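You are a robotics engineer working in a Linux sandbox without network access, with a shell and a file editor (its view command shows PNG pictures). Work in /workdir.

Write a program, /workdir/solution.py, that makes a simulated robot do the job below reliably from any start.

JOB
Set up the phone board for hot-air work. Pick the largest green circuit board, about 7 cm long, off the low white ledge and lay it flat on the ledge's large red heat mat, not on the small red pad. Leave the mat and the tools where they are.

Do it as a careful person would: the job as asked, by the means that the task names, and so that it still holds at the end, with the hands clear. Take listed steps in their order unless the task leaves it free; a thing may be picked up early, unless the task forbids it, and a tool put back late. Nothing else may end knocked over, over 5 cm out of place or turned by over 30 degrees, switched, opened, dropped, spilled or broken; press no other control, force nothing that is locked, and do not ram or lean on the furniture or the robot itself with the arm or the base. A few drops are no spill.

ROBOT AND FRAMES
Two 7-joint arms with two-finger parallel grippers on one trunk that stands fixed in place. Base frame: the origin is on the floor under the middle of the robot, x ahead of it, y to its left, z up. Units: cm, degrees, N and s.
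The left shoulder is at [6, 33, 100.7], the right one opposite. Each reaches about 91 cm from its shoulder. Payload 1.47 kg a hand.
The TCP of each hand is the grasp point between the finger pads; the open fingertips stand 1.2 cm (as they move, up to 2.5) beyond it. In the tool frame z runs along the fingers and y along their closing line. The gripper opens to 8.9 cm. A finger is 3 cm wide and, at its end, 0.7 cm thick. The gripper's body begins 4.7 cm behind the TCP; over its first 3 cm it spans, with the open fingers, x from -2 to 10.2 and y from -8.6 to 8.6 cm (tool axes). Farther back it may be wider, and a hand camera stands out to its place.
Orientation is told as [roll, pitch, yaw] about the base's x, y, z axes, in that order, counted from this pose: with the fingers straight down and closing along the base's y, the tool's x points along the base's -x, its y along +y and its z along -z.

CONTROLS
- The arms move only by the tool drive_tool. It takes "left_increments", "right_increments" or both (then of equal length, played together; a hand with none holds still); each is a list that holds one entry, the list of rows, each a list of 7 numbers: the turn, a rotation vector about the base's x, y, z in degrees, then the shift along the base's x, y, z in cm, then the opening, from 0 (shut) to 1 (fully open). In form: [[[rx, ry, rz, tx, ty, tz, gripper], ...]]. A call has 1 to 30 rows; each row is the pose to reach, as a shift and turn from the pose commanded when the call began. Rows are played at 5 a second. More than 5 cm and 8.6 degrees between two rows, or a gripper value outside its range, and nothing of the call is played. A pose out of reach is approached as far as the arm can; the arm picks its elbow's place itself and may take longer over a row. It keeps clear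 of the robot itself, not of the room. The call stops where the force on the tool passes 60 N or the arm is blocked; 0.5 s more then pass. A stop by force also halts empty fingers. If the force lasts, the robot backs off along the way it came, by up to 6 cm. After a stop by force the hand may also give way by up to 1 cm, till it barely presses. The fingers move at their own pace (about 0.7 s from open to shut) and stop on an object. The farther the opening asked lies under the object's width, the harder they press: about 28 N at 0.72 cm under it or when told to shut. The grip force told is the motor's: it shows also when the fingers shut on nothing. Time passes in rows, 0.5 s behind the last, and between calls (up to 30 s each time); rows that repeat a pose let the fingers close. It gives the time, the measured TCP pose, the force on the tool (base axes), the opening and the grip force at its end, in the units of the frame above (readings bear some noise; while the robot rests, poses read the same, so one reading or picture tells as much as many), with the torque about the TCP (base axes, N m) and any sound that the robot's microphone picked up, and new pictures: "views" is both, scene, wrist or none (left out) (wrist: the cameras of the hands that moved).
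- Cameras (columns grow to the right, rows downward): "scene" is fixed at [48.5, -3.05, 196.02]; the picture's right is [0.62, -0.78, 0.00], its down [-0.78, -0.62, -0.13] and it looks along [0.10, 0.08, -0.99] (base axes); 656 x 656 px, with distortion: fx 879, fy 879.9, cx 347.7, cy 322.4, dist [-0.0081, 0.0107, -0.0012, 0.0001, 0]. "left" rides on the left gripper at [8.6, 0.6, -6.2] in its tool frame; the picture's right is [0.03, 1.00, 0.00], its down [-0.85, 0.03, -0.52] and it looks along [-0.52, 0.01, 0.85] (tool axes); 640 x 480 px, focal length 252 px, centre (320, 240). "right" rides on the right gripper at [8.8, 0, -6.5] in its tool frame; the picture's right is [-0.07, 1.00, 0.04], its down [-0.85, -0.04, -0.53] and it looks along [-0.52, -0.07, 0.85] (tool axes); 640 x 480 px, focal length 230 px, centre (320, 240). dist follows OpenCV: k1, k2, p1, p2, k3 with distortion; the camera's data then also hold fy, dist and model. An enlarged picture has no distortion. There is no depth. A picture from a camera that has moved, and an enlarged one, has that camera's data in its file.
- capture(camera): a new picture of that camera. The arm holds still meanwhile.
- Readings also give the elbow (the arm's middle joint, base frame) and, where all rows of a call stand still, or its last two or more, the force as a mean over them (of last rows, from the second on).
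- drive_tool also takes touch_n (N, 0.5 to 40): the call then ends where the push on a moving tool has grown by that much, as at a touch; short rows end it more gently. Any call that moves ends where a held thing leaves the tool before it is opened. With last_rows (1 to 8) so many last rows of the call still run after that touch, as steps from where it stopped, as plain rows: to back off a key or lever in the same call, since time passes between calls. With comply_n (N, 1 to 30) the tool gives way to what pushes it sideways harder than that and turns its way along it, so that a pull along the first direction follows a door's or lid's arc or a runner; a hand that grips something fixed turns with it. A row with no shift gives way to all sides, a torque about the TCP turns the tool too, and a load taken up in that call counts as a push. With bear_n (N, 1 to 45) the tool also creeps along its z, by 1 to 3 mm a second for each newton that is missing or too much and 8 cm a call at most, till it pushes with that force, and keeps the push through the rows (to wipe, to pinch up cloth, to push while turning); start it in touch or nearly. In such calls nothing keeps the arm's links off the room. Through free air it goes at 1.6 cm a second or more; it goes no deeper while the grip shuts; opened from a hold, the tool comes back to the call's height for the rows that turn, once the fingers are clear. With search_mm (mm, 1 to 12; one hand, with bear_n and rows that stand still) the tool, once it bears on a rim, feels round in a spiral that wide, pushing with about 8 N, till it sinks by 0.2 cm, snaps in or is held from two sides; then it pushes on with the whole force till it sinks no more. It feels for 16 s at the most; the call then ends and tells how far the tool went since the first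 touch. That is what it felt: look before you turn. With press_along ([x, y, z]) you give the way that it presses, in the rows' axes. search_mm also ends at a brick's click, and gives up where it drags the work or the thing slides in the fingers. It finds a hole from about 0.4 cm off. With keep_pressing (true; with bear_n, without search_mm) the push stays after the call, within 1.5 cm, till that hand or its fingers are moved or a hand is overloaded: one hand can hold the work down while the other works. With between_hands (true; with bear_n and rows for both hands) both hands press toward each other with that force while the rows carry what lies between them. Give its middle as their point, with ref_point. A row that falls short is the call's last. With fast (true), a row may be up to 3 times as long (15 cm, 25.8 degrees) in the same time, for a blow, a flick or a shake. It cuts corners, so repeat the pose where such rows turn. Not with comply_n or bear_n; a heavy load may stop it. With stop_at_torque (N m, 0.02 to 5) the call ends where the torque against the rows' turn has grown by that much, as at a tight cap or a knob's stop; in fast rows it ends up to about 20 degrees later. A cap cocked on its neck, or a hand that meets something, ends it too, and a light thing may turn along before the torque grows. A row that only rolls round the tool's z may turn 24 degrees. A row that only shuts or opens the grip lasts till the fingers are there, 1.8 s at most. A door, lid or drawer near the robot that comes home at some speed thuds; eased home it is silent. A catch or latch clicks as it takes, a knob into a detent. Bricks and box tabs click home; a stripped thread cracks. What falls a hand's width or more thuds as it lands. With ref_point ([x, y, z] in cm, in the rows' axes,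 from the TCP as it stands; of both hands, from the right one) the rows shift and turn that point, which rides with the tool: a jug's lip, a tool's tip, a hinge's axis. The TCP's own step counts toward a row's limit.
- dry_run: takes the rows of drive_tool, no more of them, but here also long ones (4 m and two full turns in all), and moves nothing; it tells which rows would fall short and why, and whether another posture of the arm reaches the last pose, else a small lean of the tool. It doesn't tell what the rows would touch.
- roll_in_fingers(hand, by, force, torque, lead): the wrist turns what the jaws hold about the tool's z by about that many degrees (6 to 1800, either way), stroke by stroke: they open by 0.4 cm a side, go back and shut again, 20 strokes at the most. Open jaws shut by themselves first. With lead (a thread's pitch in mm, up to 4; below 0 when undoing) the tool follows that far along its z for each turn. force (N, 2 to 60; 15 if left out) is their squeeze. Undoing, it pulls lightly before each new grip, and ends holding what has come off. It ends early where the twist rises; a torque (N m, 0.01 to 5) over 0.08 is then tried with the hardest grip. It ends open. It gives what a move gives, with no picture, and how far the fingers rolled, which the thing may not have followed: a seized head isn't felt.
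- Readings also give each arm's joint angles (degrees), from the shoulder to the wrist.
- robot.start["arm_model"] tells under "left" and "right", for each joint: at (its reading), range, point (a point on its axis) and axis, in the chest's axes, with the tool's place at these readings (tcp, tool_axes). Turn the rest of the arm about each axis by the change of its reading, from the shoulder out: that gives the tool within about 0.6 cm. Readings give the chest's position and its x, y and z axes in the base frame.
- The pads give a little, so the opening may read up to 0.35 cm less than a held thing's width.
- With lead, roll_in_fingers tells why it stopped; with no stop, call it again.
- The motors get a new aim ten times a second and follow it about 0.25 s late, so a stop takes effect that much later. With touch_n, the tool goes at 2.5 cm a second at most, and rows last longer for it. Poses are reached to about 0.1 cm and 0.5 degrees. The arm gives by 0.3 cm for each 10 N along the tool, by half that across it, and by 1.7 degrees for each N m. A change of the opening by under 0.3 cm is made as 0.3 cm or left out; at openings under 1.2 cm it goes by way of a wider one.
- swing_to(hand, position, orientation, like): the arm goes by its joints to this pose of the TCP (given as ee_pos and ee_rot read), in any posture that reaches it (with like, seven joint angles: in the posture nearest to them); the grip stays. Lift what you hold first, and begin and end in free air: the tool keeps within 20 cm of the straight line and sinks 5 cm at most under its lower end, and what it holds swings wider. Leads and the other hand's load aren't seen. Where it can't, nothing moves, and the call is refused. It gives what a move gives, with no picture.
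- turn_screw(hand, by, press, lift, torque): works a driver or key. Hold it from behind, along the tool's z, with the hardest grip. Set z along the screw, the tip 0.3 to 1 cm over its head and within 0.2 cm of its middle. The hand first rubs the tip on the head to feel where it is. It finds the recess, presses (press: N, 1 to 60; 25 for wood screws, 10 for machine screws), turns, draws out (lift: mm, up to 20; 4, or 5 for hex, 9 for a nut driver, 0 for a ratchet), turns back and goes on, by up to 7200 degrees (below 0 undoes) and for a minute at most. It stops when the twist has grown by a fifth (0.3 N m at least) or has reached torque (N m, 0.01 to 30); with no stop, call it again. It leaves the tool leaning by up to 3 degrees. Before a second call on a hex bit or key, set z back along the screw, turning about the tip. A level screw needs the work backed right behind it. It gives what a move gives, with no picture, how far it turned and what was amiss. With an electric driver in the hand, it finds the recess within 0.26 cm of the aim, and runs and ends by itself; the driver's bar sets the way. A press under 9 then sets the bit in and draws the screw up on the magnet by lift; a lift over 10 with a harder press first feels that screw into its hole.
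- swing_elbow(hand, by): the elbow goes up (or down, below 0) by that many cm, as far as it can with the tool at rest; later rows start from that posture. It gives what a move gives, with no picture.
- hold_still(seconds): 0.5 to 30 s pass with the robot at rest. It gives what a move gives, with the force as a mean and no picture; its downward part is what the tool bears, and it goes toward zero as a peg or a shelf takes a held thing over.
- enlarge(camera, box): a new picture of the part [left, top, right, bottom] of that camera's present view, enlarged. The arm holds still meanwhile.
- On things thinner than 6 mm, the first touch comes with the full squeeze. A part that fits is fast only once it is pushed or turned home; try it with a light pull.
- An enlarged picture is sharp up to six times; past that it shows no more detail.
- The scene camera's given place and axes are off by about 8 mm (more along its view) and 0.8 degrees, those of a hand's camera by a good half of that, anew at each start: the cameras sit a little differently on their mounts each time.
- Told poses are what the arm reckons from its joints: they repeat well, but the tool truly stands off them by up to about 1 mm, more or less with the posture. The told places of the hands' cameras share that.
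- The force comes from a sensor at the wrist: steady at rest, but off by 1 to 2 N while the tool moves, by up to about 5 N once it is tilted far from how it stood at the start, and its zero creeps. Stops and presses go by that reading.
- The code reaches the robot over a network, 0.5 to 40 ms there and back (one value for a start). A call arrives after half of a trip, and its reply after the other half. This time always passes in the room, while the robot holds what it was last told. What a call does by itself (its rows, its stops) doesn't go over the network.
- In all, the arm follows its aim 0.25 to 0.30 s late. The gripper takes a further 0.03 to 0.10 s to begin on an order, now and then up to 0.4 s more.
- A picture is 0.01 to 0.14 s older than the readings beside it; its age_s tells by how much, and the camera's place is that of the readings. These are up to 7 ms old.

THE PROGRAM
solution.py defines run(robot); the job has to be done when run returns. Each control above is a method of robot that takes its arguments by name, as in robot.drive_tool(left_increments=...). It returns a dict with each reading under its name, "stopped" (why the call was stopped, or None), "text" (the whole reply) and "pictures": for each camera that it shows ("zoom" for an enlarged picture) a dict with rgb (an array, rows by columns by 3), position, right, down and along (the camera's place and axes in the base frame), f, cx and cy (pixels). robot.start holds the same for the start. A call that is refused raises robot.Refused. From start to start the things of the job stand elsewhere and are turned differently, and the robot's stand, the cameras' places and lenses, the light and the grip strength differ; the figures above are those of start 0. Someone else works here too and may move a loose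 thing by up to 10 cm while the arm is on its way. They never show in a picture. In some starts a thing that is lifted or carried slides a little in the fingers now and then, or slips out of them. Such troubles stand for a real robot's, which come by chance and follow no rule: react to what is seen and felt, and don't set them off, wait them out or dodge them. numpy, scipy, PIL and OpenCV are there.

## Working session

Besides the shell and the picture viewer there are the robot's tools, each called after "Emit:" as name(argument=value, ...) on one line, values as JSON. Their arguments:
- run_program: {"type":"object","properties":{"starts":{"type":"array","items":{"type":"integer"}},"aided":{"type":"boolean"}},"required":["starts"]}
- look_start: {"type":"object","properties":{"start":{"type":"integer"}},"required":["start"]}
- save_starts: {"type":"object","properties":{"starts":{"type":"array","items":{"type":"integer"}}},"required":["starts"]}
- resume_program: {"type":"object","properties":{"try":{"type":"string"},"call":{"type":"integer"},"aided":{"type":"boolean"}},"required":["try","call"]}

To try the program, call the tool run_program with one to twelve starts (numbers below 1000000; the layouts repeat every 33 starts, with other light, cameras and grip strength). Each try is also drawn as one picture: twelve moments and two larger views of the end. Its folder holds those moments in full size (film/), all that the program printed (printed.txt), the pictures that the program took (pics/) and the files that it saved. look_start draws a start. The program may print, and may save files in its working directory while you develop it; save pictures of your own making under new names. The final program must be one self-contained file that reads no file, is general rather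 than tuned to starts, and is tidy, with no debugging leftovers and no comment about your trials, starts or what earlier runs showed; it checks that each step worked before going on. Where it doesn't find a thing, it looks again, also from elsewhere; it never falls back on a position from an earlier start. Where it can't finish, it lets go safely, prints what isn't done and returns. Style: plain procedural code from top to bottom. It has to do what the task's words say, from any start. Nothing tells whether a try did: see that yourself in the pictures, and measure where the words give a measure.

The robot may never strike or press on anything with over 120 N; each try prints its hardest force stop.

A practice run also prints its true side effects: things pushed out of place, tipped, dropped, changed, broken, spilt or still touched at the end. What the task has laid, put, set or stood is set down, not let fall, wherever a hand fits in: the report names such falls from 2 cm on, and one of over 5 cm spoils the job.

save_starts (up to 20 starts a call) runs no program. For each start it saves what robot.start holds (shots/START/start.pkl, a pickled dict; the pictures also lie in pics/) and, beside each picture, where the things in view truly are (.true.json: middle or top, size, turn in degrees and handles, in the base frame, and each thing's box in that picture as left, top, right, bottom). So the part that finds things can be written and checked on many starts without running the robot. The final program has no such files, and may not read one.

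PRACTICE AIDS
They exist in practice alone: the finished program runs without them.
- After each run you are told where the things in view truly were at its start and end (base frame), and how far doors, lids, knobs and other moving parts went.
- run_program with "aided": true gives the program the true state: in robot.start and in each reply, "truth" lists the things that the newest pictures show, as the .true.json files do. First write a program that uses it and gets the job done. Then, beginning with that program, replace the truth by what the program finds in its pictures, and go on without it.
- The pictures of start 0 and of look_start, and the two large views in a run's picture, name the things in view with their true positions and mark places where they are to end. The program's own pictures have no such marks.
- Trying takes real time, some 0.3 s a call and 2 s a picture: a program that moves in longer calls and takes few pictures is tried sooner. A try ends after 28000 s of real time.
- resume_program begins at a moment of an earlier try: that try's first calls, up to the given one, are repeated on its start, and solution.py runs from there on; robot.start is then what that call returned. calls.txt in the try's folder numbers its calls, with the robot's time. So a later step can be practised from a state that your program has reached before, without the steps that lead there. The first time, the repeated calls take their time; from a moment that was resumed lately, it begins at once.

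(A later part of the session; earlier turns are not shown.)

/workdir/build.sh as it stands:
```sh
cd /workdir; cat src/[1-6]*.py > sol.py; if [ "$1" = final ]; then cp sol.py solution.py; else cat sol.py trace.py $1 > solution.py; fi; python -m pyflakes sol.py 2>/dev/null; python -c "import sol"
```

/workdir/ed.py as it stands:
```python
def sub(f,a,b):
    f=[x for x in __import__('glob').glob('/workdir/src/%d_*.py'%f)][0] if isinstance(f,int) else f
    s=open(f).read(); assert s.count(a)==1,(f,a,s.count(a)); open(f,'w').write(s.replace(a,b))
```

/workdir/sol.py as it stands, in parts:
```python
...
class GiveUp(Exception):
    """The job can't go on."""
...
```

```bash
cd /workdir && cut -c1-170 runs/045*/log.txt | head -70; echo; cut -c1-170 runs/036_start118/log.txt | head -50
```

```text
 94.5 face_in  -> [15.8, 28.2, 0.0, -145.2, 0.0, 0.0] 
 94.5 search 27.27 -> [15.8, 28.2, 0.0, -145.2, 0.0, 0.0] 
 94.5 hover_to_pinch [15.8, 28.2, 0.0, -145.2, 0.0, 0.0] 4.00 left -> None 
102.0 hover_to_slide [15.8, 28.2, 0.0, -145.2, 0.0, 0.0] arr 0 -> (left [16.0, 29.4, 0.3, -5.0, 50.0, -90.0] [-6.0, 0.0, 0.0]) 
102.0 face_in  -> None 
102.0 board_in  -> (0.78 [15.8, 28.1, 0.0, -145.5, 0.0, 0.0]) shot 1
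107.4 drive left -> : the force on the tool chan w 0.00/0.00 f 18.1 at [16.07, 29.45, 0.93] F [-1. -0.  0.]
110.8 drive left -> None w 0.00/0.00 f 18.4 at [13.19, 29.43, 0.72] F [ 2. -0.  3.]
114.1 drive left -> None w 0.00/0.00 f 18.3 at [10.26, 29.47, 0.73] F [ 3. -1.  4.]
116.3 face_in  -> None 
116.3 board_in  -> (0.81 [15.8, 28.0, 0.0, -145.5, 0.0, 0.0]) shot 2
116.3 hover_to_pinch [15.8, 28.0, 0.0, -145.5, 0.0, 0.0] 4.00 left -> None 
127.6 hover_to_slide [15.8, 28.0, 0.0, -145.5, 0.0, 0.0] arr 1 -> (left [16.4, 26.6, 0.3, 5.0, 50.0, 90.0] [-6.0, 0.0, 0.0]) 
127.6 face_in  -> None 
127.6 board_in  -> (0.79 [15.6, 28.1, 0.0, -144.0, 0.0, 0.0]) shot 3
133.0 drive left -> : the force on the tool chan w 0.00/0.00 f 18.7 at [16.39, 26.62, 0.92] F [-1. -0. -0.]
136.4 drive left -> None w 0.00/0.00 f 18.8 at [13.6, 26.65, 0.72] F [ 2. -0.  3.]
139.7 drive left -> None w 0.00/0.00 f 18.5 at [10.65, 26.59, 0.73] F [ 2. -1.  3.]
141.9 face_in  -> None 
141.9 board_in  -> (0.80 [15.5, 28.2, 0.0, -142.5, 0.0, 0.0]) shot 4
141.9 hover_to_pinch [15.5, 28.2, 0.0, -142.5, 0.0, 0.0] 4.00 left -> None 
148.0 hover_to_slide [15.5, 28.2, 0.0, -142.5, 0.0, 0.0] arr 2 -> (left [15.5, 26.6, 0.3, -15.0, 50.0, 90.0] [-5.2, 0.0, 0.0]) 
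148.0 face_in  -> None 
148.0 board_in  -> (0.79 [15.7, 28.2, 0.0, -142.5, 0.0, 0.0]) shot 5
153.3 drive left -> : the force on the tool chan w 0.00/0.00 f 18.8 at [15.45, 26.6, 0.95] F [-1.  0.  0.]
156.3 drive left -> None w 0.00/0.00 f 18.1 at [13.05, 26.65, 0.75] F [ 2. -1.  3.]
159.3 drive left -> None w 0.00/0.00 f 18.4 at [10.53, 26.62, 0.74] F [ 3. -0.  4.]
161.5 face_in  -> None 
161.5 board_in  -> (0.82 [15.5, 28.2, 0.0, -142.5, 0.0, 0.0]) shot 6
161.5 hover_to_pinch [15.5, 28.2, 0.0, -142.5, 0.0, 0.0] 5.60 left -> None 
167.4 hover_to_slide [15.5, 28.2, 0.0, -142.5, 0.0, 0.0] arr 3 -> (left [16.0, 26.7, 0.3, 5.0, 50.0, 90.0] [-5.2, 0.0, 0.0]) 
167.4 face_in  -> None 
167.4 board_in  -> (0.78 [15.6, 28.1, 0.0, -144.0, 0.0, 0.0]) shot 7
172.7 drive left -> : the force on the tool chan w 0.00/0.00 f 18.1 at [15.99, 26.66, 0.95] F [-0. -0.  0.]
175.7 drive left -> None w 0.00/0.00 f 18.5 at [13.56, 26.67, 0.73] F [ 2. -1.  3.]
178.7 drive left -> None w 0.00/0.00 f 18.5 at [11.04, 26.63, 0.76] F [ 3. -0.  4.]
180.9 face_in  -> None 
180.9 board_in  -> (0.81 [15.5, 28.2, 0.0, -142.5, 0.0, 0.0]) shot 8
192.3 hover_to_slide [15.5, 28.2, 0.0, -142.5, 0.0, 0.0] arr 4 -> (left [16.0, 29.7, 0.3, -5.0, 50.0, -90.0] [-5.2, 0.0, 0.0]) 
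192.3 face_in  -> None 
192.3 board_in  -> (0.79 [15.7, 28.0, 0.0, -144.0, 0.0, 0.0]) shot 9
197.7 drive left -> : the force on the tool chan w 0.00/0.00 f 18.7 at [16.03, 29.72, 0.93] F [-1. -0.  0.]
200.7 drive left -> None w 0.00/0.00 f 18.5 at [13.56, 29.72, 0.73] F [ 1. -0.  3.]
203.7 drive left -> None w 0.00/0.00 f 18.5 at [11.12, 29.75, 0.74] F [ 4. -0.  5.]
205.8 face_in  -> None 
205.8 board_in  -> (0.82 [15.7, 28.0, 0.0, -145.5, 0.0, 0.0]) shot 10
205.8 hover_to_pinch [15.7, 28.0, 0.0, -145.5, 0.0, 0.0] 4.00 left -> None 
217.3 hover_to_slide [15.7, 28.0, 0.0, -145.5, 0.0, 0.0] arr 5 -> (left [16.2, 26.6, 0.3, 5.0, 50.0, 90.0] [-5.2, 0.0, 0.0]) 
217.3 face_in  -> None 
217.3 board_in  -> (0.81 [15.5, 28.1, 0.0, -144.0, 0.0, 0.0]) shot 11
222.6 drive left -> : the force on the tool chan w 0.00/0.00 f 18.7 at [16.19, 26.51, 0.92] F [-1. -0.  0.]
225.6 drive left -> None w 0.00/0.00 f 18.6 at [13.81, 26.51, 0.8] F [ 2. -0.  3.]
228.6 drive left -> None w 0.00/0.00 f 18.7 at [11.28, 26.54, 0.75] F [ 3. -1.  4.]
230.7 face_in  -> None 
230.7 board_in  -> (0.80 [15.4, 28.2, 0.0, -142.5, 0.0, 0.0]) shot 12
230.7 hover_to_pinch [15.4, 28.2, 0.0, -142.5, 0.0, 0.0] 4.00 left -> None 
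239.1 hover_to_slide [15.4, 28.2, 0.0, -142.5, 0.0, 0.0] arr 6 -> (left [15.4, 28.2, -0.3, 0.0, 55.0, 0.0] [-5.2, 0.0, 0.0]) 
239.1 face_in  -> None 
239.1 board_in  -> (0.69 [15.1, 27.7, 0.0, 37.5, 0.0, 0.0]) shot 13
239.1 hover_to_pinch [15.1, 27.7, 0.0, 37.5, 0.0, 0.0] 4.00 left -> None 
248.0 hover_to_slide [15.1, 27.7, 0.0, 37.5, 0.0, 0.0] arr 6 -> (left [15.1, 26.2, 0.3, -15.0, 50.0, 90.0] [-3.8, 0.0, 0.0]) 
248.0 face_in  -> None 
248.0 board_in  -> (0.80 [15.5, 28.1, 0.0, -142.5, 0.0, 0.0]) shot 14
253.2 drive left -> : the force on the tool chan w 0.00/0.00 f 18.5 at [15.1, 26.16, 0.94] F [-1. -0.  0.]
255.8 drive left -> None w 0.00/0.00 f 18.6 at [13.39, 26.13, 0.82] F [ 1. -0.  2.]
258.4 drive left -> None w 0.00/0.00 f 18.9 at [11.74, 26.13, 0.74] F [ 3. -1.  4.]
260.6 face_in  -> None 
260.6 board_in  -> (0.83 [15.5, 28.1, 0.0, -144.0, 0.0, 0.0]) shot 15
260.6 hover_to_pinch [15.5, 28.1, 0.0, -144.0, 0.0, 0.0] 4.00 left -> None 
266.7 hover_to_slide [15.5, 28.1, 0.0, -144.0, 0.0, 0.0] arr 7 -> (left [16.0, 26.6, 0.3, 5.0, 50.0, 90.0] [-5.2, 0.0, 0.0]) 

 20.8 board_in  -> (0.31 [2.8, -3.6, 0.0, -147.0, 0.0, 0.0]) shot 3
 20.8 board_in  -> (0.24 [8.6, 21.3, 0.0, 166.5, 0.0, 0.0]) shot 3
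 20.8 board_in  -> (0.75 [6.3, -22.7, 0.0, -168.0, 0.0, 0.0]) shot 3
 20.8 board_in  -> (0.73 [6.2, -22.8, 0.0, -168.0, 0.0, 0.0]) shot 3
 20.8 survey 26 -> [6.3, -22.7, 0.0, -168.0, 0.0, 0.0] z 72.40 turn -5.0 ends [-39.5   42.75] bench 16.7
 29.1 hover_to_pinch [6.3, -22.7, 0.0, -168.0, 0.0, 0.0] 4.00 left -> (right [7.1, -22.7, 0.0, 12.0, 30.0, 0.0] None) 
 29.1 board_in  -> (0.87 [6.2, -22.8, 0.0, -168.0, 0.0, 0.0]) shot 4
 34.6 drive right -> ): the force on the tool cha w 4.00/4.00 f 0.2 at [7.13, -22.67, 0.05] F [-0. -0.  1.]
 38.8 drive right -> None w 2.70/3.24 f 18.6 at [7.44, -22.53, 0.05] F [-1.  1. 15.]
 38.8 pinch right -> True 
 42.5 carry right [4][7.8, -11.8, 1.5, -10.0, 30.0, 0.0] -> True f 17.9
 45.1 drive right -> ): the force on the tool cha w 2.70/3.24 f 18.0 at [7.81, -11.82, 0.08] F [ 0. -0.  1.]
 48.2 drive right -> ): the force on the tool cha w 5.60/5.64 f 0.1 at [7.82, -11.8, -0.22] F [ 0. -0.  0.]
 50.1 face_in  -> [7.1, -11.6, 0.0, 170.1, -0.0, 0.0] 
 59.6 hover_to_pinch [7.1, -11.6, 0.0, 170.1, -0.0, 0.0] 4.00 left -> (left [7.8, -11.9, 0.0, -9.9, 30.0, 0.0] None) 
 59.6 face_in  -> [7.1, -11.6, 0.0, 169.7, 0.0, -0.0] 
 63.9 drive left -> : the force on the tool chan w 4.00/4.16 f 2.7 at [7.88, -11.91, -0.04] F [-1. -0.  1.]
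 65.1 drive left -> : the held thing left the to w 2.70/4.00 f 0.1 at [8.08, -12.15, 0.07] F [-1. -0.  1.]
 68.9 drive left -> None w 2.70/3.24 f 17.4 at [8.54, -12.4, 0.09] F [-2.  2. 14.]
 68.9 pinch left -> True 
 75.1 carry left [4][9.8, 26.8, 1.5, 30.0, 30.0, 0.0] -> True f 16.9
 75.1 lies_on_mat [9.0, 26.5, 0.0, 210.0, 0.0, 0.0] 0.80 -> True 
 77.3 drive left -> : the force on the tool chan w 2.70/3.24 f 17.4 at [9.76, 26.74, 0.33] F [-0. -1.  0.]
 80.3 drive left -> : the force on the tool chan w 5.60/5.64 f 0.2 at [9.77, 26.74, 0.02] F [ 0. -1.  0.]
 82.3 face_in  -> [9.0, 26.5, 0.0, -148.6, 0.0, -0.0] 
 82.3 lies_on_mat [9.0, 26.5, 0.0, -148.6, 0.0, -0.0] -> True 
 85.3 face_in  -> [9.2, 26.5, 0.3, -147.6, 11.4, 13.5] 
 89.3 hover_to_pinch [9.2, 26.5, 0.3, -147.6, 11.4, 13.5] 4.00 left -> (left [9.9, 26.8, 0.5, 15.4, 43.3, 19.4] None) 
 89.3 face_in  -> [11.9, 27.2, 0.0, -147.5, 0.0, 0.0] 
 89.3 lies_on_mat [11.9, 27.2, 0.0, -147.5, 0.0, 0.0] -> True 
 92.7 face_in  -> None 
 92.7 board_in  -> (0.81 [15.9, 28.3, 0.0, -144.0, 0.0, 0.0]) shot 11
 92.7 hover_to_pinch [15.9, 28.3, 0.0, -144.0, 0.0, 0.0] 4.00 left -> None 
 98.0 hover_to_slide [15.9, 28.3, 0.0, -144.0, 0.0, 0.0] -> (left [13.9, 28.6, 0.2, 0.0, 55.0, 0.0] [-6.0, 0.0, 0.0]) 
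 98.0 face_in  -> None 
 98.0 board_in  -> (0.83 [15.8, 28.1, 0.0, -142.5, 0.0, 0.0]) shot 12
103.2 drive left -> : the force on the tool chan w 1.40/1.36 f 0.0 at [14.0, 28.66, 0.34] F [-1. -0.  0.]
106.5 drive left -> None w 1.40/1.36 f 0.1 at [11.21, 28.64, 0.24] F [ 2. -0.  3.]
109.9 drive left -> None w 1.40/1.36 f 0.1 at [8.29, 28.68, 0.24] F [ 3. -0.  5.]
112.3 face_in  -> [15.7, 28.2, 0.0, -143.9, 0.0, 0.0] 
112.3 hover_to_pinch [15.7, 28.2, 0.0, -143.9, 0.0, 0.0] 5.60 left -> None 
115.4 hover_to_slide [15.7, 28.2, 0.0, -143.9, 0.0, 0.0] -> (left [14.3, 28.4, 0.2, 0.0, 55.0, 0.0] [-5.2, 0.0, 0.0]) 
115.4 face_in  -> None 
115.4 board_in  -> (0.78 [15.7, 28.1, 0.0, -142.5, 0.0, 0.0]) shot 14
120.4 drive left -> : the force on the tool chan w 1.40/1.36 f 0.1 at [14.29, 28.42, 0.48] F [-1. -0.  0.]
123.4 drive left -> None w 1.40/1.36 f 0.1 at [11.89, 28.37, 0.24] F [ 3. -0.  4.]
126.3 drive left -> None w 1.40/1.36 f 0.0 at [9.32, 28.4, 0.26] F [ 3. -1.  5.]
128.7 face_in  -> [15.5, 28.1, 0.0, -144.7, 0.0, 0.0] 
128.7 hover_to_pinch [15.5, 28.1, 0.0, -144.7, 0.0, 0.0] 4.00 left -> None 
131.8 hover_to_slide [15.5, 28.1, 0.0, -144.7, 0.0, 0.0] -> (left [14.2, 28.4, 0.2, 0.0, 55.0, 0.0] [-5.2, 0.0, 0.0]) 
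```

```bash
cd /workdir && python - <<'E'
from ed import sub
sub(6,'''        if plan is None:
            if misses >= 8:
                raise GiveUp("neither hand gets at the board where it lies")
            board, misses = None, misses + 1
''','''        if plan is None:
            board, misses = None, misses + 1
''')
sub(6,'''            continue

        by_touch = ''','''            continue
        if misses >= 12:
            raise GiveUp("neither hand gets the board away from where it lies")

        by_touch = ''')
E
sh build.sh; cp -r src src_bak45; cat summ.py
```

```text
import sys,glob,re
for d in sorted(glob.glob('runs/%s_*'%sys.argv[1])):
    o=[]
    for l in open(d+'/log.txt'):
        w=l.split()
        if len(w)<2: continue
        p=re.search(r'\[([-\d.]+), ([-\d.]+), ([-\d.]+), ([-\d.]+)',l); P='(%.0f,%.0f,%s%.0f)'%(float(p[1]),float(p[2]),'^' if float(p[3]) else '',float(p[4])) if p else ''
        if w[1].startswith('hover_to'): o.append(('n' if '-> None' in l else 'l' if '(left' in l else 'r')+w[1][9]+P)
        elif w[1]=='pinch': o.append('PINCH' if 'True' in l else 'miss')
        elif w[1]=='carry': o.append('ok' if 'True' in l else 'SLIP')
        elif w[1]=='search': o.append('search')
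        elif 'tool pas' in l: o.append('FORCE')
        if w[1]=='lies_on_mat': last=P
    print(d[5:],*o,'end',last)
```

Emit:
run_program(starts=[135,139,140,145,150,151,168,172])

```text
start 135: the program ran to its end; ended at 136 s after 74 calls; force stops 0; side effects: none; picture: runs/046_start135/film.png
truly, at the start (base frame, cm): donor board middle [48.8, -36.3, 73.3], turned -129.0 degrees; worn heat mat top [50.4, 10.3, 73.3], turned -111.0 degrees; blue port board middle [59.0, 4.0, 78.9], turned -39.0 degrees; SIM reader flex cable middle [59.4, 0.8, 79.0], turned 34.0 degrees; camera bracket middle [67.0, 13.6, 79.1], turned -79.0 degrees; display label card middle [65.7, -2.1, 78.9], turned -27.0 degrees; black SIM tray middle [68.9, 1.1, 79.0], turned -8.0 degrees; old toothbrush middle [50.2, 2.6, 74.0], turned -148.0 degrees; used paper wipe middle [70.2, 16.9, 79.0], its own corners [[67.9, 19.9, 78.9], [69.5, 13.2, 78.9], [72.4, 13.9, 78.9], [70.8, 20.6, 78.9]], 100% lying open; blue SIM tray middle [71.2, 3.7, 79.0], turned -18.0 degrees; buzzer module middle [65.2, 24.4, 79.2], turned -80.0 degrees; silicone repair mat middle [73.2, 10.6, 78.8], turned -95.0 degrees; white loudspeaker middle [72.1, 0.4, 79.0], turned -11.0 degrees; screen protector pack middle [74.9, 7.2, 79.4], turned -40.0 degrees; vibration motor middle [72.5, -1.3, 79.0], turned 6.0 degrees; steel connector bracket middle [71.6, 20.9, 79.0], turned 1.0 degrees
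truly, at the end (base frame, cm): donor board middle [49.2, 12.7, 73.5], turned 175.0 degrees; worn heat mat top [50.4, 10.3, 73.3], turned -111.0 degrees; old toothbrush middle [50.3, 2.5, 74.0], turned -148.0 degrees; blue port board middle [59.0, 4.0, 78.9], turned -39.0 degrees; SIM reader flex cable middle [59.4, 0.8, 79.0], turned 34.0 degrees; camera bracket middle [67.0, 13.6, 79.1], turned -79.0 degrees; display label card middle [65.7, -2.1, 78.9], turned -27.0 degrees; phone back cover middle [59.0, -70.1, 80.0], turned -95.0 degrees; scratched circuit board middle [57.3, -63.0, 78.7], turned -116.0 degrees; red laminating pad middle [51.1, -12.8, 73.4], turned -74.0 degrees; keypad phone middle [59.0, -70.1, 79.2], turned -95.0 degrees; black SIM tray middle [68.9, 1.1, 79.0], turned -8.0 degrees; precision screwdriver middle [43.0, -16.2, 74.0], turned -156.0 degrees; cracked screen middle [59.3, -78.1, 79.3], turned -95.0 degrees; cracked smartphone middle [59.3, -78.1, 78.9], turned -95.0 degrees; used paper wipe middle [70.2, 16.9, 79.0], its own corners [[67.9, 19.9, 78.9], [69.5, 13.2, 78.9], [72.4, 13.9, 78.9], [70.8, 20.6, 78.9]], 100% lying open
truly, parts that move: warmer power switch turns from 0 (shut) to 24 (open) degrees: -0 at the start, -0 to -0 on the way, -0 at the end; warmer dial turns from 0 (shut) to 270 (open) degrees: 0 at the start, 0 to 0 on the way, 0 at the end; charger power switch turns from 0 (shut) to 24 (open) degrees: -0 at the start, -0 to -0 on the way, -0 at the end
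The board lies flat on the large red mat.

start 139: the program ran to its end; ended at 93 s after 93 calls; force stops 0; side effects: none; picture: runs/046_start139/film.png
truly, at the start (base frame, cm): donor board middle [66.7, 16.7, 73.7], turned -125.0 degrees; worn heat mat top [23.3, 65.1, 73.7], turned -33.0 degrees; SIM reader flex cable middle [40.0, 60.3, 79.4], turned 80.0 degrees; opened phone middle [50.7, 41.4, 79.4], turned -41.0 degrees; blue port board middle [37.4, 62.2, 79.3], turned 7.0 degrees; warmer power switch middle [56.5, 43.3, 84.2], turned to -0.0 degrees (shut 0.0, open 24.0); red laminating pad middle [43.9, 44.9, 73.8], turned -28.0 degrees; display label card middle [46.4, 62.8, 79.3], turned 19.0 degrees; warmer dial middle [59.0, 39.6, 84.1], turned to 0.0 degrees (shut 0.0, open 270.0); precision screwdriver middle [40.8, 36.6, 74.4], turned -110.0 degrees; black SIM tray middle [46.4, 67.2, 79.4], turned 38.0 degrees; clear wrapper film middle [49.1, 37.9, 73.7], its own corners [[44.5, 37.5, 74.2], [50.0, 33.3, 73.5], [53.8, 38.3, 73.5], [48.2, 42.4, 74.3]], 100% lying open; old toothbrush middle [30.8, 63.3, 74.4], turned -70.0 degrees; UV start key middle [78.4, 20.8, 88.0], slid to -0.0 (shut 0.0, open 0.2); screen warmer middle [64.6, 51.3, 84.3], turned -49.0 degrees; vibration motor middle [50.5, 68.2, 79.4], turned 50.0 degrees
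truly, at the end (base frame, cm): donor board middle [20.6, 65.8, 73.9], turned 171.0 degrees; worn heat mat top [23.3, 65.1, 73.7], turned -33.0 degrees; buzzer module middle [27.0, 80.8, 79.6], turned -34.0 degrees; old toothbrush middle [30.8, 63.3, 74.4], turned -70.0 degrees; headphone jack board middle [25.3, 83.6, 79.3], turned 2.0 degrees; port cover middle [26.1, 84.9, 79.4], turned 88.0 degrees; blue port board middle [37.4, 62.2, 79.3], turned 7.0 degrees; hot-air gun middle [11.5, 91.9, 86.9], turned 41.0 degrees; camera bracket middle [36.0, 74.6, 79.5], turned -33.0 degrees; side key board middle [28.3, 85.4, 79.3], turned -16.0 degrees; cracked screen glass middle [30.7, 85.3, 79.9], turned 51.0 degrees; SIM reader flex cable middle [40.0, 60.3, 79.4], turned 80.0 degrees; used paper wipe middle [35.9, 79.1, 79.4], its own corners [[32.1, 79.6, 79.3], [38.1, 76.1, 79.3], [39.6, 78.7, 79.3], [33.7, 82.2, 79.3]], 100% lying open; steel connector bracket middle [34.0, 83.0, 79.4], turned 47.0 degrees; touch flex cable middle [33.0, 84.0, 79.3], turned 85.0 degrees; slim screwdriver middle [31.1, 86.0, 79.6], turned -5.0 degrees
truly, parts that move: warmer power switch turns from 0 (shut) to 24 (open) degrees: -0 at the start, -0 to -0 on the way, -0 at the end; warmer dial turns from 0 (shut) to 270 (open) degrees: 0 at the start, 0 to 0 on the way, 0 at the end; UV start key slides from 0 (shut) to 2 (open) mm: -0 at the start, -0 to -0 on the way, -0 at the end; charger power switch turns from 0 (shut) to 24 (open) degrees: -0 at the start, -0 to -0 on the way, -0 at the end
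The board lies flat on the large red mat.

start 140: the program ran to its end; ended at 208 s after 110 calls; force stops 0; side effects: wrapper film was pushed out of place; picture: runs/046_start140/film.png
truly, at the start (base frame, cm): donor board middle [63.5, -26.8, 72.4], turned -103.0 degrees; worn heat mat top [58.7, 24.6, 72.4], turned -153.0 degrees; old toothbrush middle [53.3, 19.0, 73.1], turned 170.0 degrees; blue port board middle [70.3, 16.3, 78.0], turned -33.0 degrees; SIM reader flex cable middle [71.1, 13.3, 78.1], turned 44.0 degrees; camera bracket middle [77.3, 26.7, 78.2], turned -73.0 degrees; cracked screen middle [79.1, -65.3, 78.4], turned -89.0 degrees; cracked smartphone middle [79.1, -65.3, 78.0], turned -89.0 degrees; display label card middle [77.6, 11.0, 78.0], turned -21.0 degrees; buzzer module middle [74.4, 37.3, 78.2], turned -74.0 degrees; phone back cover middle [78.0, -57.4, 79.1], turned -89.0 degrees; black SIM tray middle [80.4, 14.4, 78.1], turned -2.0 degrees; keypad phone middle [78.0, -57.4, 78.3], turned -89.0 degrees; used paper wipe middle [80.1, 30.3, 78.1], its own corners [[77.5, 33.1, 78.0], [79.8, 26.6, 78.0], [82.7, 27.6, 78.0], [80.4, 34.1, 78.0]], 100% lying open; red laminating pad middle [64.2, -1.0, 72.5], turned -68.0 degrees; scratched circuit board middle [72.3, -50.5, 77.8], turned -81.0 degrees
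truly, at the end (base frame, cm): donor board middle [57.6, 24.7, 72.6], turned -9.0 degrees; worn heat mat top [58.8, 24.6, 72.4], turned -153.0 degrees; old toothbrush middle [53.5, 19.0, 73.1], turned 170.0 degrees; clear wrapper film middle [63.5, 26.2, 72.5], its own corners [[60.0, 29.4, 72.5], [60.8, 22.5, 72.5], [66.9, 23.1, 72.4], [66.2, 30.0, 72.4]], 100% lying open; blue port board middle [70.3, 16.3, 78.0], turned -33.0 degrees; SIM reader flex cable middle [71.1, 13.3, 78.1], turned 44.0 degrees; scratched circuit board middle [72.3, -50.5, 77.8], turned -81.0 degrees; camera bracket middle [77.3, 26.7, 78.2], turned -73.0 degrees; buzzer module middle [74.4, 37.3, 78.2], turned -74.0 degrees; UV curing lamp middle [75.6, -37.9, 82.1], turned -89.0 degrees; used paper wipe middle [80.1, 30.3, 78.1], its own corners [[77.5, 33.1, 78.0], [79.8, 26.6, 78.0], [82.7, 27.6, 78.0], [80.4, 34.1, 78.0]], 100% lying open; display label card middle [77.6, 11.0, 78.0], turned -21.0 degrees; black SIM tray middle [80.4, 14.4, 78.1], turned -2.0 degrees; steel connector bracket middle [81.1, 34.5, 78.1], turned 7.0 degrees; red laminating pad middle [64.2, -1.0, 72.5], turned -68.0 degrees; cracked screen glass middle [80.1, 38.4, 78.5], turned 11.0 degrees
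truly, parts that move: warmer power switch turns from 0 (shut) to 24 (open) degrees: -0 at the start, -0 to -0 on the way, -0 at the end; warmer dial turns from 0 (shut) to 270 (open) degrees: 0 at the start, 0 to 0 on the way, 0 at the end; charger power switch turns from 0 (shut) to 24 (open) degrees: -0 at the start, -0 to -0 on the way, -0 at the end
The board lies flat on the large red mat.

start 145: the program ran to its end; ended at 90 s after 48 calls; force stops 0; side effects: none; picture: runs/046_start145/film.png
truly, at the start (base frame, cm): donor board middle [72.5, -31.3, 72.4], turned -174.0 degrees; worn heat mat top [71.4, 28.5, 72.4], turned 73.0 degrees; blue port board middle [79.1, 20.1, 78.0], turned -31.0 degrees; SIM reader flex cable middle [80.1, 17.0, 78.0], turned 43.0 degrees; old toothbrush middle [71.1, 36.2, 73.1], turned 35.0 degrees; precision screwdriver middle [66.2, -2.2, 73.1], turned -147.0 degrees; red laminating pad middle [73.7, 2.3, 72.5], turned -66.0 degrees; opened phone middle [78.3, -3.1, 78.1], turned -87.0 degrees; display label card middle [86.6, 15.0, 78.0], turned -19.0 degrees; camera bracket middle [85.7, 30.7, 78.2], turned -71.0 degrees; clear wrapper film middle [73.5, -6.3, 72.4], its own corners [[69.6, -3.8, 72.9], [71.5, -10.5, 72.2], [77.5, -8.9, 72.2], [75.6, -2.2, 73.0]], 100% lying open; black SIM tray middle [89.3, 18.5, 78.1], turned 0.0 degrees; warmer power switch middle [82.7, -6.5, 82.9], turned to -0.0 degrees (shut 0.0, open 24.0); blue SIM tray middle [91.2, 21.5, 78.1], turned -10.0 degrees; used paper wipe middle [88.3, 34.4, 78.1], its own corners [[85.6, 37.0, 78.0], [88.2, 30.6, 78.0], [91.0, 31.8, 78.0], [88.5, 38.2, 78.0]], 100% lying open; white loudspeaker middle [92.6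, 18.3, 78.1], turned -3.0 degrees
truly, at the end (base frame, cm): donor board middle [67.5, 26.5, 72.6], turned -178.0 degrees; worn heat mat top [71.4, 28.5, 72.4], turned 73.0 degrees; old toothbrush middle [71.1, 36.2, 73.1], turned 35.0 degrees; blue port board middle [79.1, 20.1, 78.0], turned -31.0 degrees; SIM reader flex cable middle [80.1, 17.0, 78.0], turned 43.0 degrees; camera bracket middle [85.7, 30.7, 78.2], turned -71.0 degrees; display label card middle [86.6, 15.0, 78.0], turned -19.0 degrees; headphone jack board middle [82.7, 44.4, 78.0], turned -36.0 degrees; scratched circuit board middle [83.8, -46.6, 77.8], turned -79.0 degrees; red laminating pad middle [73.7, 2.3, 72.5], turned -66.0 degrees; UV start key middle [86.2, -37.8, 86.7], slid to -0.0 (shut 0.0, open 0.2); black SIM tray middle [89.3, 18.5, 78.1], turned 0.0 degrees; precision screwdriver middle [66.2, -2.2, 73.1], turned -147.0 degrees; blue SIM tray middle [91.2, 21.5, 78.1], turned -10.0 degrees; cracked screen glass middle [88.0, 42.5, 78.6], turned 13.0 degrees; silicone repair mat middle [92.2, 28.6, 77.9], turned -87.0 degrees
truly, parts that move: warmer power switch turns from 0 (shut) to 24 (open) degrees: -0 at the start, -0 to -0 on the way, -0 at the end; warmer dial turns from 0 (shut) to 270 (open) degrees: 0 at the start, 0 to 0 on the way, 0 at the end; UV start key slides from 0 (shut) to 2 (open) mm: -0 at the start, -0 to -0 on the way, -0 at the end; charger power switch turns from 0 (shut) to 24 (open) degrees: -0 at the start, -0 to -0 on the way, -0 at the end
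The board lies flat on the large red mat.

start 150: the program ran to its end; ended at 109 s after 58 calls; force stops 0; side effects: none; picture: runs/046_start150/film.png
truly, at the start (base frame, cm): donor board middle [67.5, -31.9, 73.5], turned 154.0 degrees; worn heat mat top [61.3, 30.1, 73.6], turned -51.0 degrees; blue port board middle [69.2, 21.2, 79.2], turned -28.0 degrees; SIM reader flex cable middle [70.3, 18.2, 79.2], turned 45.0 degrees; old toothbrush middle [67.8, 26.0, 74.3], turned -89.0 degrees; display label card middle [77.0, 16.5, 79.2], turned -16.0 degrees; red laminating pad middle [64.8, 3.2, 73.6], turned -63.0 degrees; camera bracket middle [75.2, 32.2, 79.4], turned -68.0 degrees; black SIM tray middle [79.5, 20.2, 79.2], turned 3.0 degrees; opened phone middle [69.6, -2.0, 79.3], turned -84.0 degrees; precision screwdriver middle [57.5, -1.7, 74.2], turned -144.0 degrees; blue SIM tray middle [81.2, 23.3, 79.2], turned -7.0 degrees; white loudspeaker middle [82.8, 20.2, 79.3], turned 0.0 degrees; vibration motor middle [83.5, 18.7, 79.3], turned 15.0 degrees; used paper wipe middle [77.7, 36.0, 79.2], its own corners [[74.9, 38.5, 79.2], [77.8, 32.2, 79.2], [80.5, 33.5, 79.2], [77.7, 39.8, 79.2]], 100% lying open; warmer power switch middle [74.2, -5.2, 84.0], turned to -0.0 degrees (shut 0.0, open 24.0)
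truly, at the end (base frame, cm): donor board middle [57.8, 32.6, 73.7], turned -173.0 degrees; worn heat mat top [61.3, 30.1, 73.6], turned -51.0 degrees; blue port board middle [69.2, 21.2, 79.2], turned -28.0 degrees; buzzer module middle [71.4, 42.4, 79.4], turned -69.0 degrees; SIM reader flex cable middle [70.3, 18.2, 79.2], turned 45.0 degrees; camera bracket middle [75.2, 32.2, 79.4], turned -68.0 degrees; headphone jack board middle [71.6, 45.7, 79.2], turned -33.0 degrees; used paper wipe middle [77.7, 36.0, 79.2], its own corners [[74.9, 38.5, 79.2], [77.8, 32.2, 79.2], [80.5, 33.5, 79.2], [77.7, 39.8, 79.2]], 100% lying open; side key board middle [75.0, 45.5, 79.2], turned -51.0 degrees; scratched circuit board middle [77.3, -45.2, 79.0], turned -76.0 degrees; cracked screen glass middle [76.9, 44.0, 79.7], turned 16.0 degrees; hot-air gun middle [65.0, 60.4, 86.8], turned 6.0 degrees; steel connector bracket middle [78.4, 40.2, 79.3], turned 12.0 degrees; touch flex cable middle [78.1, 41.6, 79.2], turned 50.0 degrees; UV start key middle [79.3, -36.2, 87.8], slid to -0.0 (shut 0.0, open 0.2); slim screwdriver middle [77.7, 44.3, 79.4], turned -40.0 degrees
truly, parts that move: warmer power switch turns from 0 (shut) to 24 (open) degrees: -0 at the start, -0 to -0 on the way, -0 at the end; warmer dial turns from 0 (shut) to 270 (open) degrees: 0 at the start, 0 to 0 on the way, 0 at the end; UV start key slides from 0 (shut) to 2 (open) mm: -0 at the start, -0 to -0 on the way, -0 at the end; charger power switch turns from 0 (shut) to 24 (open) degrees: -0 at the start, -0 to -0 on the way, -0 at the end
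The board lies flat on the large red mat.

start 151: the program ran to its end; ended at 83 s after 48 calls; force stops 0; side effects: none; picture: runs/046_start151/film.png
truly, at the start (base frame, cm): donor board middle [57.5, -27.9, 72.5], turned -172.0 degrees; worn heat mat top [62.9, 21.2, 72.6], turned -154.0 degrees; old toothbrush middle [57.4, 15.7, 73.3], turned 169.0 degrees; blue port board middle [75.3, 12.5, 78.2], turned -38.0 degrees; SIM reader flex cable middle [75.8, 9.4, 78.3], turned 38.0 degrees; precision screwdriver middle [59.5, -7.9, 73.3], turned -155.0 degrees; warmer dial middle [74.4, -18.8, 83.0], turned to 0.0 degrees (shut 0.0, open 270.0); red laminating pad middle [67.6, -4.0, 72.7], turned -73.0 degrees; clear wrapper film middle [66.3, -12.9, 72.6], its own corners [[62.7, -9.9, 73.1], [63.7, -16.8, 72.4], [69.8, -15.9, 72.4], [68.9, -9.1, 73.1]], 100% lying open; warmer power switch middle [75.3, -14.3, 83.1], turned to -0.0 degrees (shut 0.0, open 24.0); opened phone middle [71.4, -10.4, 78.3], turned -94.0 degrees; display label card middle [82.1, 6.5, 78.2], turned -26.0 degrees; UV start key middle [74.6, -45.8, 86.8], slid to -0.0 (shut 0.0, open 0.2); camera bracket middle [83.3, 22.2, 78.4], turned -78.0 degrees; black SIM tray middle [85.2, 9.6, 78.2], turned -7.0 degrees; UV curing lamp middle [75.4, -42.0, 82.3], turned -94.0 degrees
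truly, at the end (base frame, cm): donor board middle [63.9, 20.8, 72.8], turned -154.0 degrees; worn heat mat top [62.9, 21.2, 72.6], turned -154.0 degrees; old toothbrush middle [57.4, 15.7, 73.3], turned 169.0 degrees; blue port board middle [75.3, 12.5, 78.2], turned -38.0 degrees; SIM reader flex cable middle [75.8, 9.4, 78.3], turned 38.0 degrees; scratched circuit board middle [69.9, -54.4, 78.0], turned -101.0 degrees; display label card middle [82.1, 6.5, 78.2], turned -26.0 degrees; red laminating pad middle [67.6, -4.0, 72.7], turned -73.0 degrees; UV curing lamp middle [75.4, -42.0, 82.3], turned -94.0 degrees; cracked screen glass middle [87.2, 33.5, 78.8], turned 6.0 degrees; precision screwdriver middle [59.5, -7.9, 73.3], turned -155.0 degrees; silicone repair mat middle [89.5, 19.2, 78.1], turned -94.0 degrees; opened phone middle [71.4, -10.4, 78.3], turned -94.0 degrees; hot-air gun middle [78.4, 51.8, 85.8], turned -4.0 degrees; clear wrapper film middle [66.3, -12.9, 72.6], its own corners [[62.7, -9.9, 73.1], [63.7, -16.8, 72.4], [69.8, -15.9, 72.4], [68.9, -9.1, 73.1]], 100% lying open; warmer power switch middle [75.3, -14.3, 83.1], turned to -0.0 degrees (shut 0.0, open 24.0)
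truly, parts that move: warmer dial turns from 0 (shut) to 270 (open) degrees: 0 at the start, 0 to 0 on the way, 0 at the end; warmer power switch turns from 0 (shut) to 24 (open) degrees: -0 at the start, -0 to -0 on the way, -0 at the end; UV start key slides from 0 (shut) to 2 (open) mm: -0 at the start, -0 to -0 on the way, -0 at the end; charger power switch turns from 0 (shut) to 24 (open) degrees: -0 at the start, -0 to -0 on the way, -0 at the end
The board lies flat on the large red mat.

start 168: the program ran to its end; ended at 136 s after 72 calls; force stops 0; side effects: none; picture: runs/046_start168/film.png
truly, at the start (base frame, cm): donor board middle [48.9, -36.3, 73.3], turned -129.0 degrees; worn heat mat top [50.4, 10.3, 73.3], turned -110.0 degrees; blue port board middle [59.0, 4.0, 78.9], turned -39.0 degrees; warmer dial middle [57.9, -27.2, 83.7], turned to 0.0 degrees (shut 0.0, open 270.0); SIM reader flex cable middle [59.4, 0.9, 79.0], turned 34.0 degrees; old toothbrush middle [50.2, 2.6, 74.0], turned -148.0 degrees; warmer power switch middle [58.8, -22.8, 83.8], turned to -0.0 degrees (shut 0.0, open 24.0); precision screwdriver middle [43.0, -16.2, 74.0], turned -156.0 degrees; opened phone middle [54.8, -18.8, 79.0], turned -95.0 degrees; clear wrapper film middle [49.7, -21.3, 73.3], its own corners [[46.2, -18.3, 73.8], [47.1, -25.1, 73.1], [53.2, -24.4, 73.1], [52.4, -17.5, 73.8]], 100% lying open; display label card middle [65.7, -2.0, 78.9], turned -27.0 degrees; camera bracket middle [67.0, 13.7, 79.1], turned -79.0 degrees; UV start key middle [57.8, -54.2, 87.6], slid to -0.0 (shut 0.0, open 0.2); black SIM tray middle [68.9, 1.1, 79.0], turned -8.0 degrees; UV curing lamp middle [58.6, -50.5, 83.0], turned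 -95.0 degrees; red laminating pad middle [51.1, -12.8, 73.4], turned -74.0 degrees
truly, at the end (base frame, cm): donor board middle [49.5, 13.2, 73.5], turned 175.0 degrees; worn heat mat top [50.4, 10.3, 73.3], turned -110.0 degrees; old toothbrush middle [50.2, 2.6, 74.0], turned -148.0 degrees; blue port board middle [59.0, 4.0, 78.9], turned -39.0 degrees; SIM reader flex cable middle [59.4, 0.9, 79.0], turned 34.0 degrees; camera bracket middle [67.0, 13.7, 79.1], turned -79.0 degrees; buzzer module middle [65.2, 24.4, 79.2], turned -80.0 degrees; display label card middle [65.7, -2.0, 78.9], turned -27.0 degrees; phone back cover middle [59.0, -70.1, 80.0], turned -95.0 degrees; scratched circuit board middle [57.3, -63.0, 78.7], turned -116.0 degrees; red laminating pad middle [51.1, -12.8, 73.4], turned -74.0 degrees; keypad phone middle [59.0, -70.1, 79.2], turned -95.0 degrees; black SIM tray middle [68.9, 1.1, 79.0], turned -8.0 degrees; used paper wipe middle [70.2, 16.9, 79.0], its own corners [[67.9, 19.9, 78.9], [69.5, 13.2, 78.9], [72.4, 13.9, 78.9], [70.8, 20.6, 78.9]], 100% lying open; cracked screen middle [59.3, -78.1, 79.3], turned -95.0 degrees; precision screwdriver middle [43.0, -16.2, 74.0], turned -156.0 degrees
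truly, parts that move: warmer dial turns from 0 (shut) to 270 (open) degrees: 0 at the start, 0 to 0 on the way, 0 at the end; warmer power switch turns from 0 (shut) to 24 (open) degrees: -0 at the start, -0 to -0 on the way, -0 at the end; UV start key slides from 0 (shut) to 2 (open) mm: -0 at the start, -0 to -0 on the way, -0 at the end; charger power switch turns from 0 (shut) to 24 (open) degrees: -0 at the start, -0 to -0 on the way, -0 at the end
The board lies flat on the large red mat.

start 172: the program ran to its end; ended at 92 s after 47 calls; force stops 0; side effects: none; picture: runs/046_start172/film.png
truly, at the start (base frame, cm): donor board middle [66.7, 16.7, 73.7], turned -125.0 degrees; worn heat mat top [23.3, 65.1, 73.7], turned -33.0 degrees; precision screwdriver middle [40.8, 36.6, 74.4], turned -110.0 degrees; SIM reader flex cable middle [40.0, 60.3, 79.4], turned 80.0 degrees; opened phone middle [50.7, 41.4, 79.4], turned -41.0 degrees; blue port board middle [37.4, 62.2, 79.3], turned 7.0 degrees; red laminating pad middle [43.9, 44.9, 73.8], turned -28.0 degrees; warmer power switch middle [56.5, 43.3, 84.2], turned to -0.0 degrees (shut 0.0, open 24.0); clear wrapper film middle [49.1, 37.9, 73.7], its own corners [[44.5, 37.5, 74.2], [50.0, 33.3, 73.5], [53.8, 38.3, 73.5], [48.2, 42.4, 74.3]], 100% lying open; old toothbrush middle [30.8, 63.3, 74.4], turned -70.0 degrees; warmer dial middle [59.0, 39.6, 84.1], turned to 0.0 degrees (shut 0.0, open 270.0); display label card middle [46.4, 62.8, 79.3], turned 19.0 degrees; black SIM tray middle [46.4, 67.2, 79.4], turned 38.0 degrees; camera bracket middle [36.0, 74.6, 79.5], turned -33.0 degrees; blue SIM tray middle [46.0, 70.7, 79.4], turned 28.0 degrees; white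 loudspeaker middle [49.1, 69.0, 79.4], turned 35.0 degrees
truly, at the end (base frame, cm): donor board middle [19.8, 65.3, 73.9], turned 163.0 degrees; worn heat mat top [23.3, 65.1, 73.7], turned -33.0 degrees; buzzer module middle [27.0, 80.8, 79.6], turned -34.0 degrees; old toothbrush middle [30.8, 63.3, 74.4], turned -70.0 degrees; headphone jack board middle [25.3, 83.6, 79.3], turned 2.0 degrees; port cover middle [26.1, 84.9, 79.4], turned 88.0 degrees; blue port board middle [37.4, 62.2, 79.3], turned 7.0 degrees; hot-air gun middle [11.5, 91.9, 86.9], turned 41.0 degrees; camera bracket middle [36.0, 74.6, 79.5], turned -33.0 degrees; side key board middle [28.3, 85.4, 79.3], turned -16.0 degrees; cracked screen glass middle [30.7, 85.3, 79.9], turned 51.0 degrees; SIM reader flex cable middle [40.0, 60.3, 79.4], turned 80.0 degrees; used paper wipe middle [35.9, 79.1, 79.4], its own corners [[32.1, 79.6, 79.3], [38.1, 76.1, 79.3], [39.6, 78.7, 79.3], [33.7, 82.2, 79.3]], 100% lying open; steel connector bracket middle [34.0, 83.0, 79.4], turned 47.0 degrees; touch flex cable middle [33.0, 84.0, 79.3], turned 85.0 degrees; slim screwdriver middle [31.1, 86.0, 79.6], turned -5.0 degrees
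truly, parts that move: warmer power switch turns from 0 (shut) to 24 (open) degrees: -0 at the start, -0 to -0 on the way, -0 at the end; warmer dial turns from 0 (shut) to 270 (open) degrees: 0 at the start, 0 to 0 on the way, 0 at the end; UV start key slides from 0 (shut) to 2 (open) mm: -0 at the start, -0 to -0 on the way, -0 at the end; charger power switch turns from 0 (shut) to 24 (open) degrees: -0 at the start, -0 to -0 on the way, -0 at the end
The board lies flat on the large red mat.
```

```bash
cd /workdir && python summ.py 046; cut -c1-170 runs/046_start140/log.txt | tail -n +5 | grep -v "face_in  -> None"; ls runs/046_start140/pics | wc -l
```

```text
046_start135 np(14,-32,-124) rs(14,-32,-124) rp(10,-33,-124) PINCH ok lp(7,-29,100) lp(3,-33,98) PINCH SLIP lp(7,17,-177) PINCH ok end (10,17,178)
046_start139 lp(13,-30,-166) lp(13,-31,-166) lp(13,-30,-166) np(13,-31,-166) ls(13,-31,-166) lp(10,-31,-167) PINCH ok end (10,37,130)
046_start140 np(13,-27,-104) rs(13,-27,-104) search rp(8,-27,-104) PINCH SLIP rp(7,-26,-102) PINCH SLIP lp(7,-25,-65) PINCH SLIP np(9,-10,-52) rs(9,-10,-52) lp(7,-13,^-51) PINCH ok lp(9,23,^-39) PINCH SLIP end (8,24,-10)
046_start145 rp(12,-34,-178) PINCH ok lp(7,-14,150) PINCH ok end (9,23,180)
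046_start150 np(13,-39,147) rs(13,-39,147) rp(10,-39,147) PINCH ok lp(7,-24,150) PINCH ok end (10,26,-180)
046_start151 rp(6,-22,-168) PINCH ok lp(7,-12,160) PINCH ok end (8,27,-148)
046_start168 np(14,-31,-124) rs(14,-31,-124) rp(10,-32,-124) PINCH SLIP rp(9,-31,-154) PINCH ok lp(7,-28,100) PINCH ok end (10,18,-178)
046_start172 lp(13,-30,-166) PINCH SLIP lp(6,-30,-166) PINCH ok end (9,37,122)
 21.9 survey 26 -> [13.1, -27.4, 0.0, -103.5, 0.0, 0.0] z 72.30 turn 0.5 ends [-42.75  38.75] bench 16.3
 21.9 hover_to_pinch [13.1, -27.4, 0.0, -103.5, 0.0, 0.0] 4.00 left -> None 
 34.1 hover_to_slide [13.1, -27.4, 0.0, -103.5, 0.0, 0.0] arr 0 -> (right [15.5, -27.5, -0.3, 0.0, 55.0, 0.0] [-5.2, 0.0, 0.0]) 
 34.1 board_in  -> (0.33 [13.1, -27.4, 0.0, -103.5, 0.0, 0.0]) shot 4
 39.9 drive right -> ): the force on the tool cha w 0.00/0.00 f 22.7 at [15.58, -27.45, -0.09] F [-0.  0.  1.]
 42.9 drive right -> None w 0.00/0.00 f 22.7 at [13.05, -27.54, -0.08] F [ 1. -0.  4.]
 45.8 drive right -> None w 0.00/0.00 f 22.2 at [10.47, -27.55, -0.11] F [ 2. -0.  4.]
 48.2 board_in  -> (0.45 [8.1, -26.5, 0.0, -103.5, 0.0, 0.0]) shot 5
 53.5 board_in  -> (0.75 [8.0, -26.6, 0.0, -103.5, 0.0, 0.0]) shot 6
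 53.5 search -27.54 -> [8.0, -26.6, 0.0, -103.5, 0.0, 0.0] 
 59.6 hover_to_pinch [8.0, -26.6, 0.0, -103.5, 0.0, 0.0] 4.00 left -> (right [8.4, -25.9, 0.0, 76.5, 30.0, 0.0] None) 
 59.6 board_in  -> (0.85 [8.1, -26.5, 0.0, -103.5, 0.0, 0.0]) shot 7
 65.0 drive right -> ): the force on the tool cha w 4.00/4.02 f 0.0 at [8.47, -25.74, -0.03] F [ 1. -0.  0.]
 69.2 drive right -> None w 2.70/3.24 f 16.3 at [8.79, -25.6, 0.0] F [ 0.  0. 15.]
 69.2 pinch right -> True 
 71.9 drive right -> ): the held thing left the t w 2.70/2.73 f 0.0 at [6.42, -24.47, 1.47] F [ 0. -0. -0.]
 71.9 carry right [4][8.8, -16.9, 1.5, 0.0, 30.0, 0.0] -> False f 0.0
 75.5 face_in  -> [7.1, -26.2, 0.0, -101.8, -0.0, 0.0] 
 82.7 hover_to_pinch [7.1, -26.2, 0.0, -101.8, -0.0, 0.0] 4.00 left -> (right [7.4, -25.5, 0.0, -101.8, 30.0, 0.0] None) 
 82.7 face_in  -> [7.1, -26.4, -0.0, -101.9, 0.0, 0.0] 
 87.4 drive right -> ): the force on the tool cha w 4.00/4.06 f 0.1 at [7.45, -25.61, -0.06] F [0. 0. 0.]
 91.4 drive right -> None w 2.70/3.24 f 16.2 at [7.72, -25.51, -0.02] F [-1.  0. 14.]
 91.4 pinch right -> True 
 95.6 drive right -> ): the held thing left the t w 2.70/2.57 f 0.0 at [6.61, -23.38, 1.54] F [ 1.  0. -1.]
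 95.6 carry right [2][6.5, -23.1, 1.5, -40.0, 30.0, 0.0] -> False f 0.0
 99.2 face_in  -> [6.9, -24.6, 0.0, -64.8, 0.0, -0.0] 
109.1 hover_to_pinch [6.9, -24.6, 0.0, -64.8, 0.0, -0.0] 4.00 left -> (left [6.7, -23.8, 0.0, -64.8, 30.0, -0.0] None) 
109.1 face_in  -> [6.9, -24.6, 0.0, -64.3, -0.0, -0.0] 
113.4 drive left -> : the force on the tool chan w 4.00/4.02 f 0.3 at [6.58, -23.85, -0.08] F [-1.  1.  1.]
117.8 drive left -> None w 2.70/3.24 f 16.6 at [6.91, -24.28, -0.04] F [-2.  1. 14.]
117.8 pinch left -> True 
121.9 drive left -> : the held thing left the to w 2.70/2.65 f 0.0 at [6.42, -4.93, 2.8] F [-1.  1.  0.]
121.9 carry left [4][9.4, 23.8, 2.8, -30.0, 30.0, 0.0] -> False f 0.0
125.5 face_in  -> [9.2, -10.5, 0.0, -51.9, 0.0, -0.0] 
125.5 hover_to_pinch [9.2, -10.5, 0.0, -51.9, 0.0, -0.0] 4.00 left -> None 
136.3 hover_to_slide [9.2, -10.5, 0.0, -51.9, 0.0, -0.0] arr 0 -> (right [9.2, -10.5, -0.3, 0.0, 35.0, 0.0] [-2.2, -2.2, 0.0]) 
136.3 face_in  -> [9.3, -10.5, 0.1, -52.3, 2.3, -4.1] 
140.7 drive right -> ): the force on the tool cha w 0.00/0.00 f 22.5 at [9.18, -10.47, 0.1] F [ 0.  0. -0.]
143.1 drive right -> None w 0.00/0.00 f 22.1 at [8.18, -11.5, 0.1] F [1. 1. 5.]
145.5 drive right -> None w 0.00/0.00 f 22.2 at [7.01, -12.6, 0.1] F [1. 0. 3.]
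147.4 face_in  -> [7.1, -12.7, 0.1, -51.4, 2.5, -5.2] 
157.9 hover_to_pinch [7.1, -12.7, 0.1, -51.4, 2.5, -5.2] 4.00 left -> (left [6.7, -12.0, 0.1, -59.3, 32.8, 9.7] None) 
157.9 face_in  -> [7.1, -12.7, 0.0, -51.2, 0.0, -0.0] 
164.6 drive left -> : the force on the tool chan w 4.00/3.98 f 0.0 at [6.76, -12.02, -0.07] F [-1.  1.  2.]
169.0 drive left -> None w 2.70/3.24 f 16.7 at [6.97, -12.35, -0.01] F [-2.  2. 16.]
169.0 pinch left -> True 
175.3 carry left [4][8.5, 23.9, 2.8, -40.0, 35.0, 0.0] -> True f 15.4
175.3 lies_on_mat [9.0, 23.2, 0.0, -40.0, 0.0, 0.0] 0.80 -> True 
179.1 drive left -> : the force on the tool chan w 2.70/3.24 f 15.8 at [8.52, 23.84, 0.26] F [-0.  1.  1.]
182.2 drive left -> : the force on the tool chan w 5.60/5.66 f 0.3 at [8.5, 23.86, -0.06] F [-1.  1.  1.]
184.2 face_in  -> [9.0, 23.2, 0.3, -38.9, 3.4, -3.2] 
186.8 hover_to_pinch [9.0, 23.2, 0.3, -38.9, 3.4, -3.2] 4.00 left -> (left [8.5, 23.9, 0.3, -44.9, 26.8, 7.0] None) 
186.8 face_in  -> [9.1, 23.2, 0.0, -38.9, 0.0, -0.0] 
192.6 drive left -> : the force on the tool chan w 4.00/4.06 f 0.4 at [8.57, 23.8, 0.19] F [-1.  1.  2.]
195.1 drive left -> : the held thing left the to w 2.70/3.74 f 0.1 at [8.84, 23.81, 0.24] F [-0.  1.  2.]
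198.4 drive left -> None w 2.70/3.24 f 16.3 at [8.87, 23.65, 0.23] F [-4.  2. 15.]
198.4 pinch left -> True 
202.0 drive left -> : the held thing left the to w 2.70/2.77 f 0.1 at [7.03, 24.01, 1.57] F [-0.  0.  1.]
202.0 carry left [2][6.2, 24.1, 1.5, 20.0, 30.0, 0.0] -> False f 0.1
205.6 face_in  -> [7.9, 24.1, 0.0, -9.7, 0.0, -0.0] 
205.6 lies_on_mat [7.9, 24.1, 0.0, -9.7, 0.0, -0.0] -> True 
208.0 face_in  -> [7.8, 24.1, 0.0, -10.5, 0.0, 0.0] 
208.0 lies_on_mat [7.8, 24.1, 0.0, -10.5, 0.0, 0.0] -> True 
48
```

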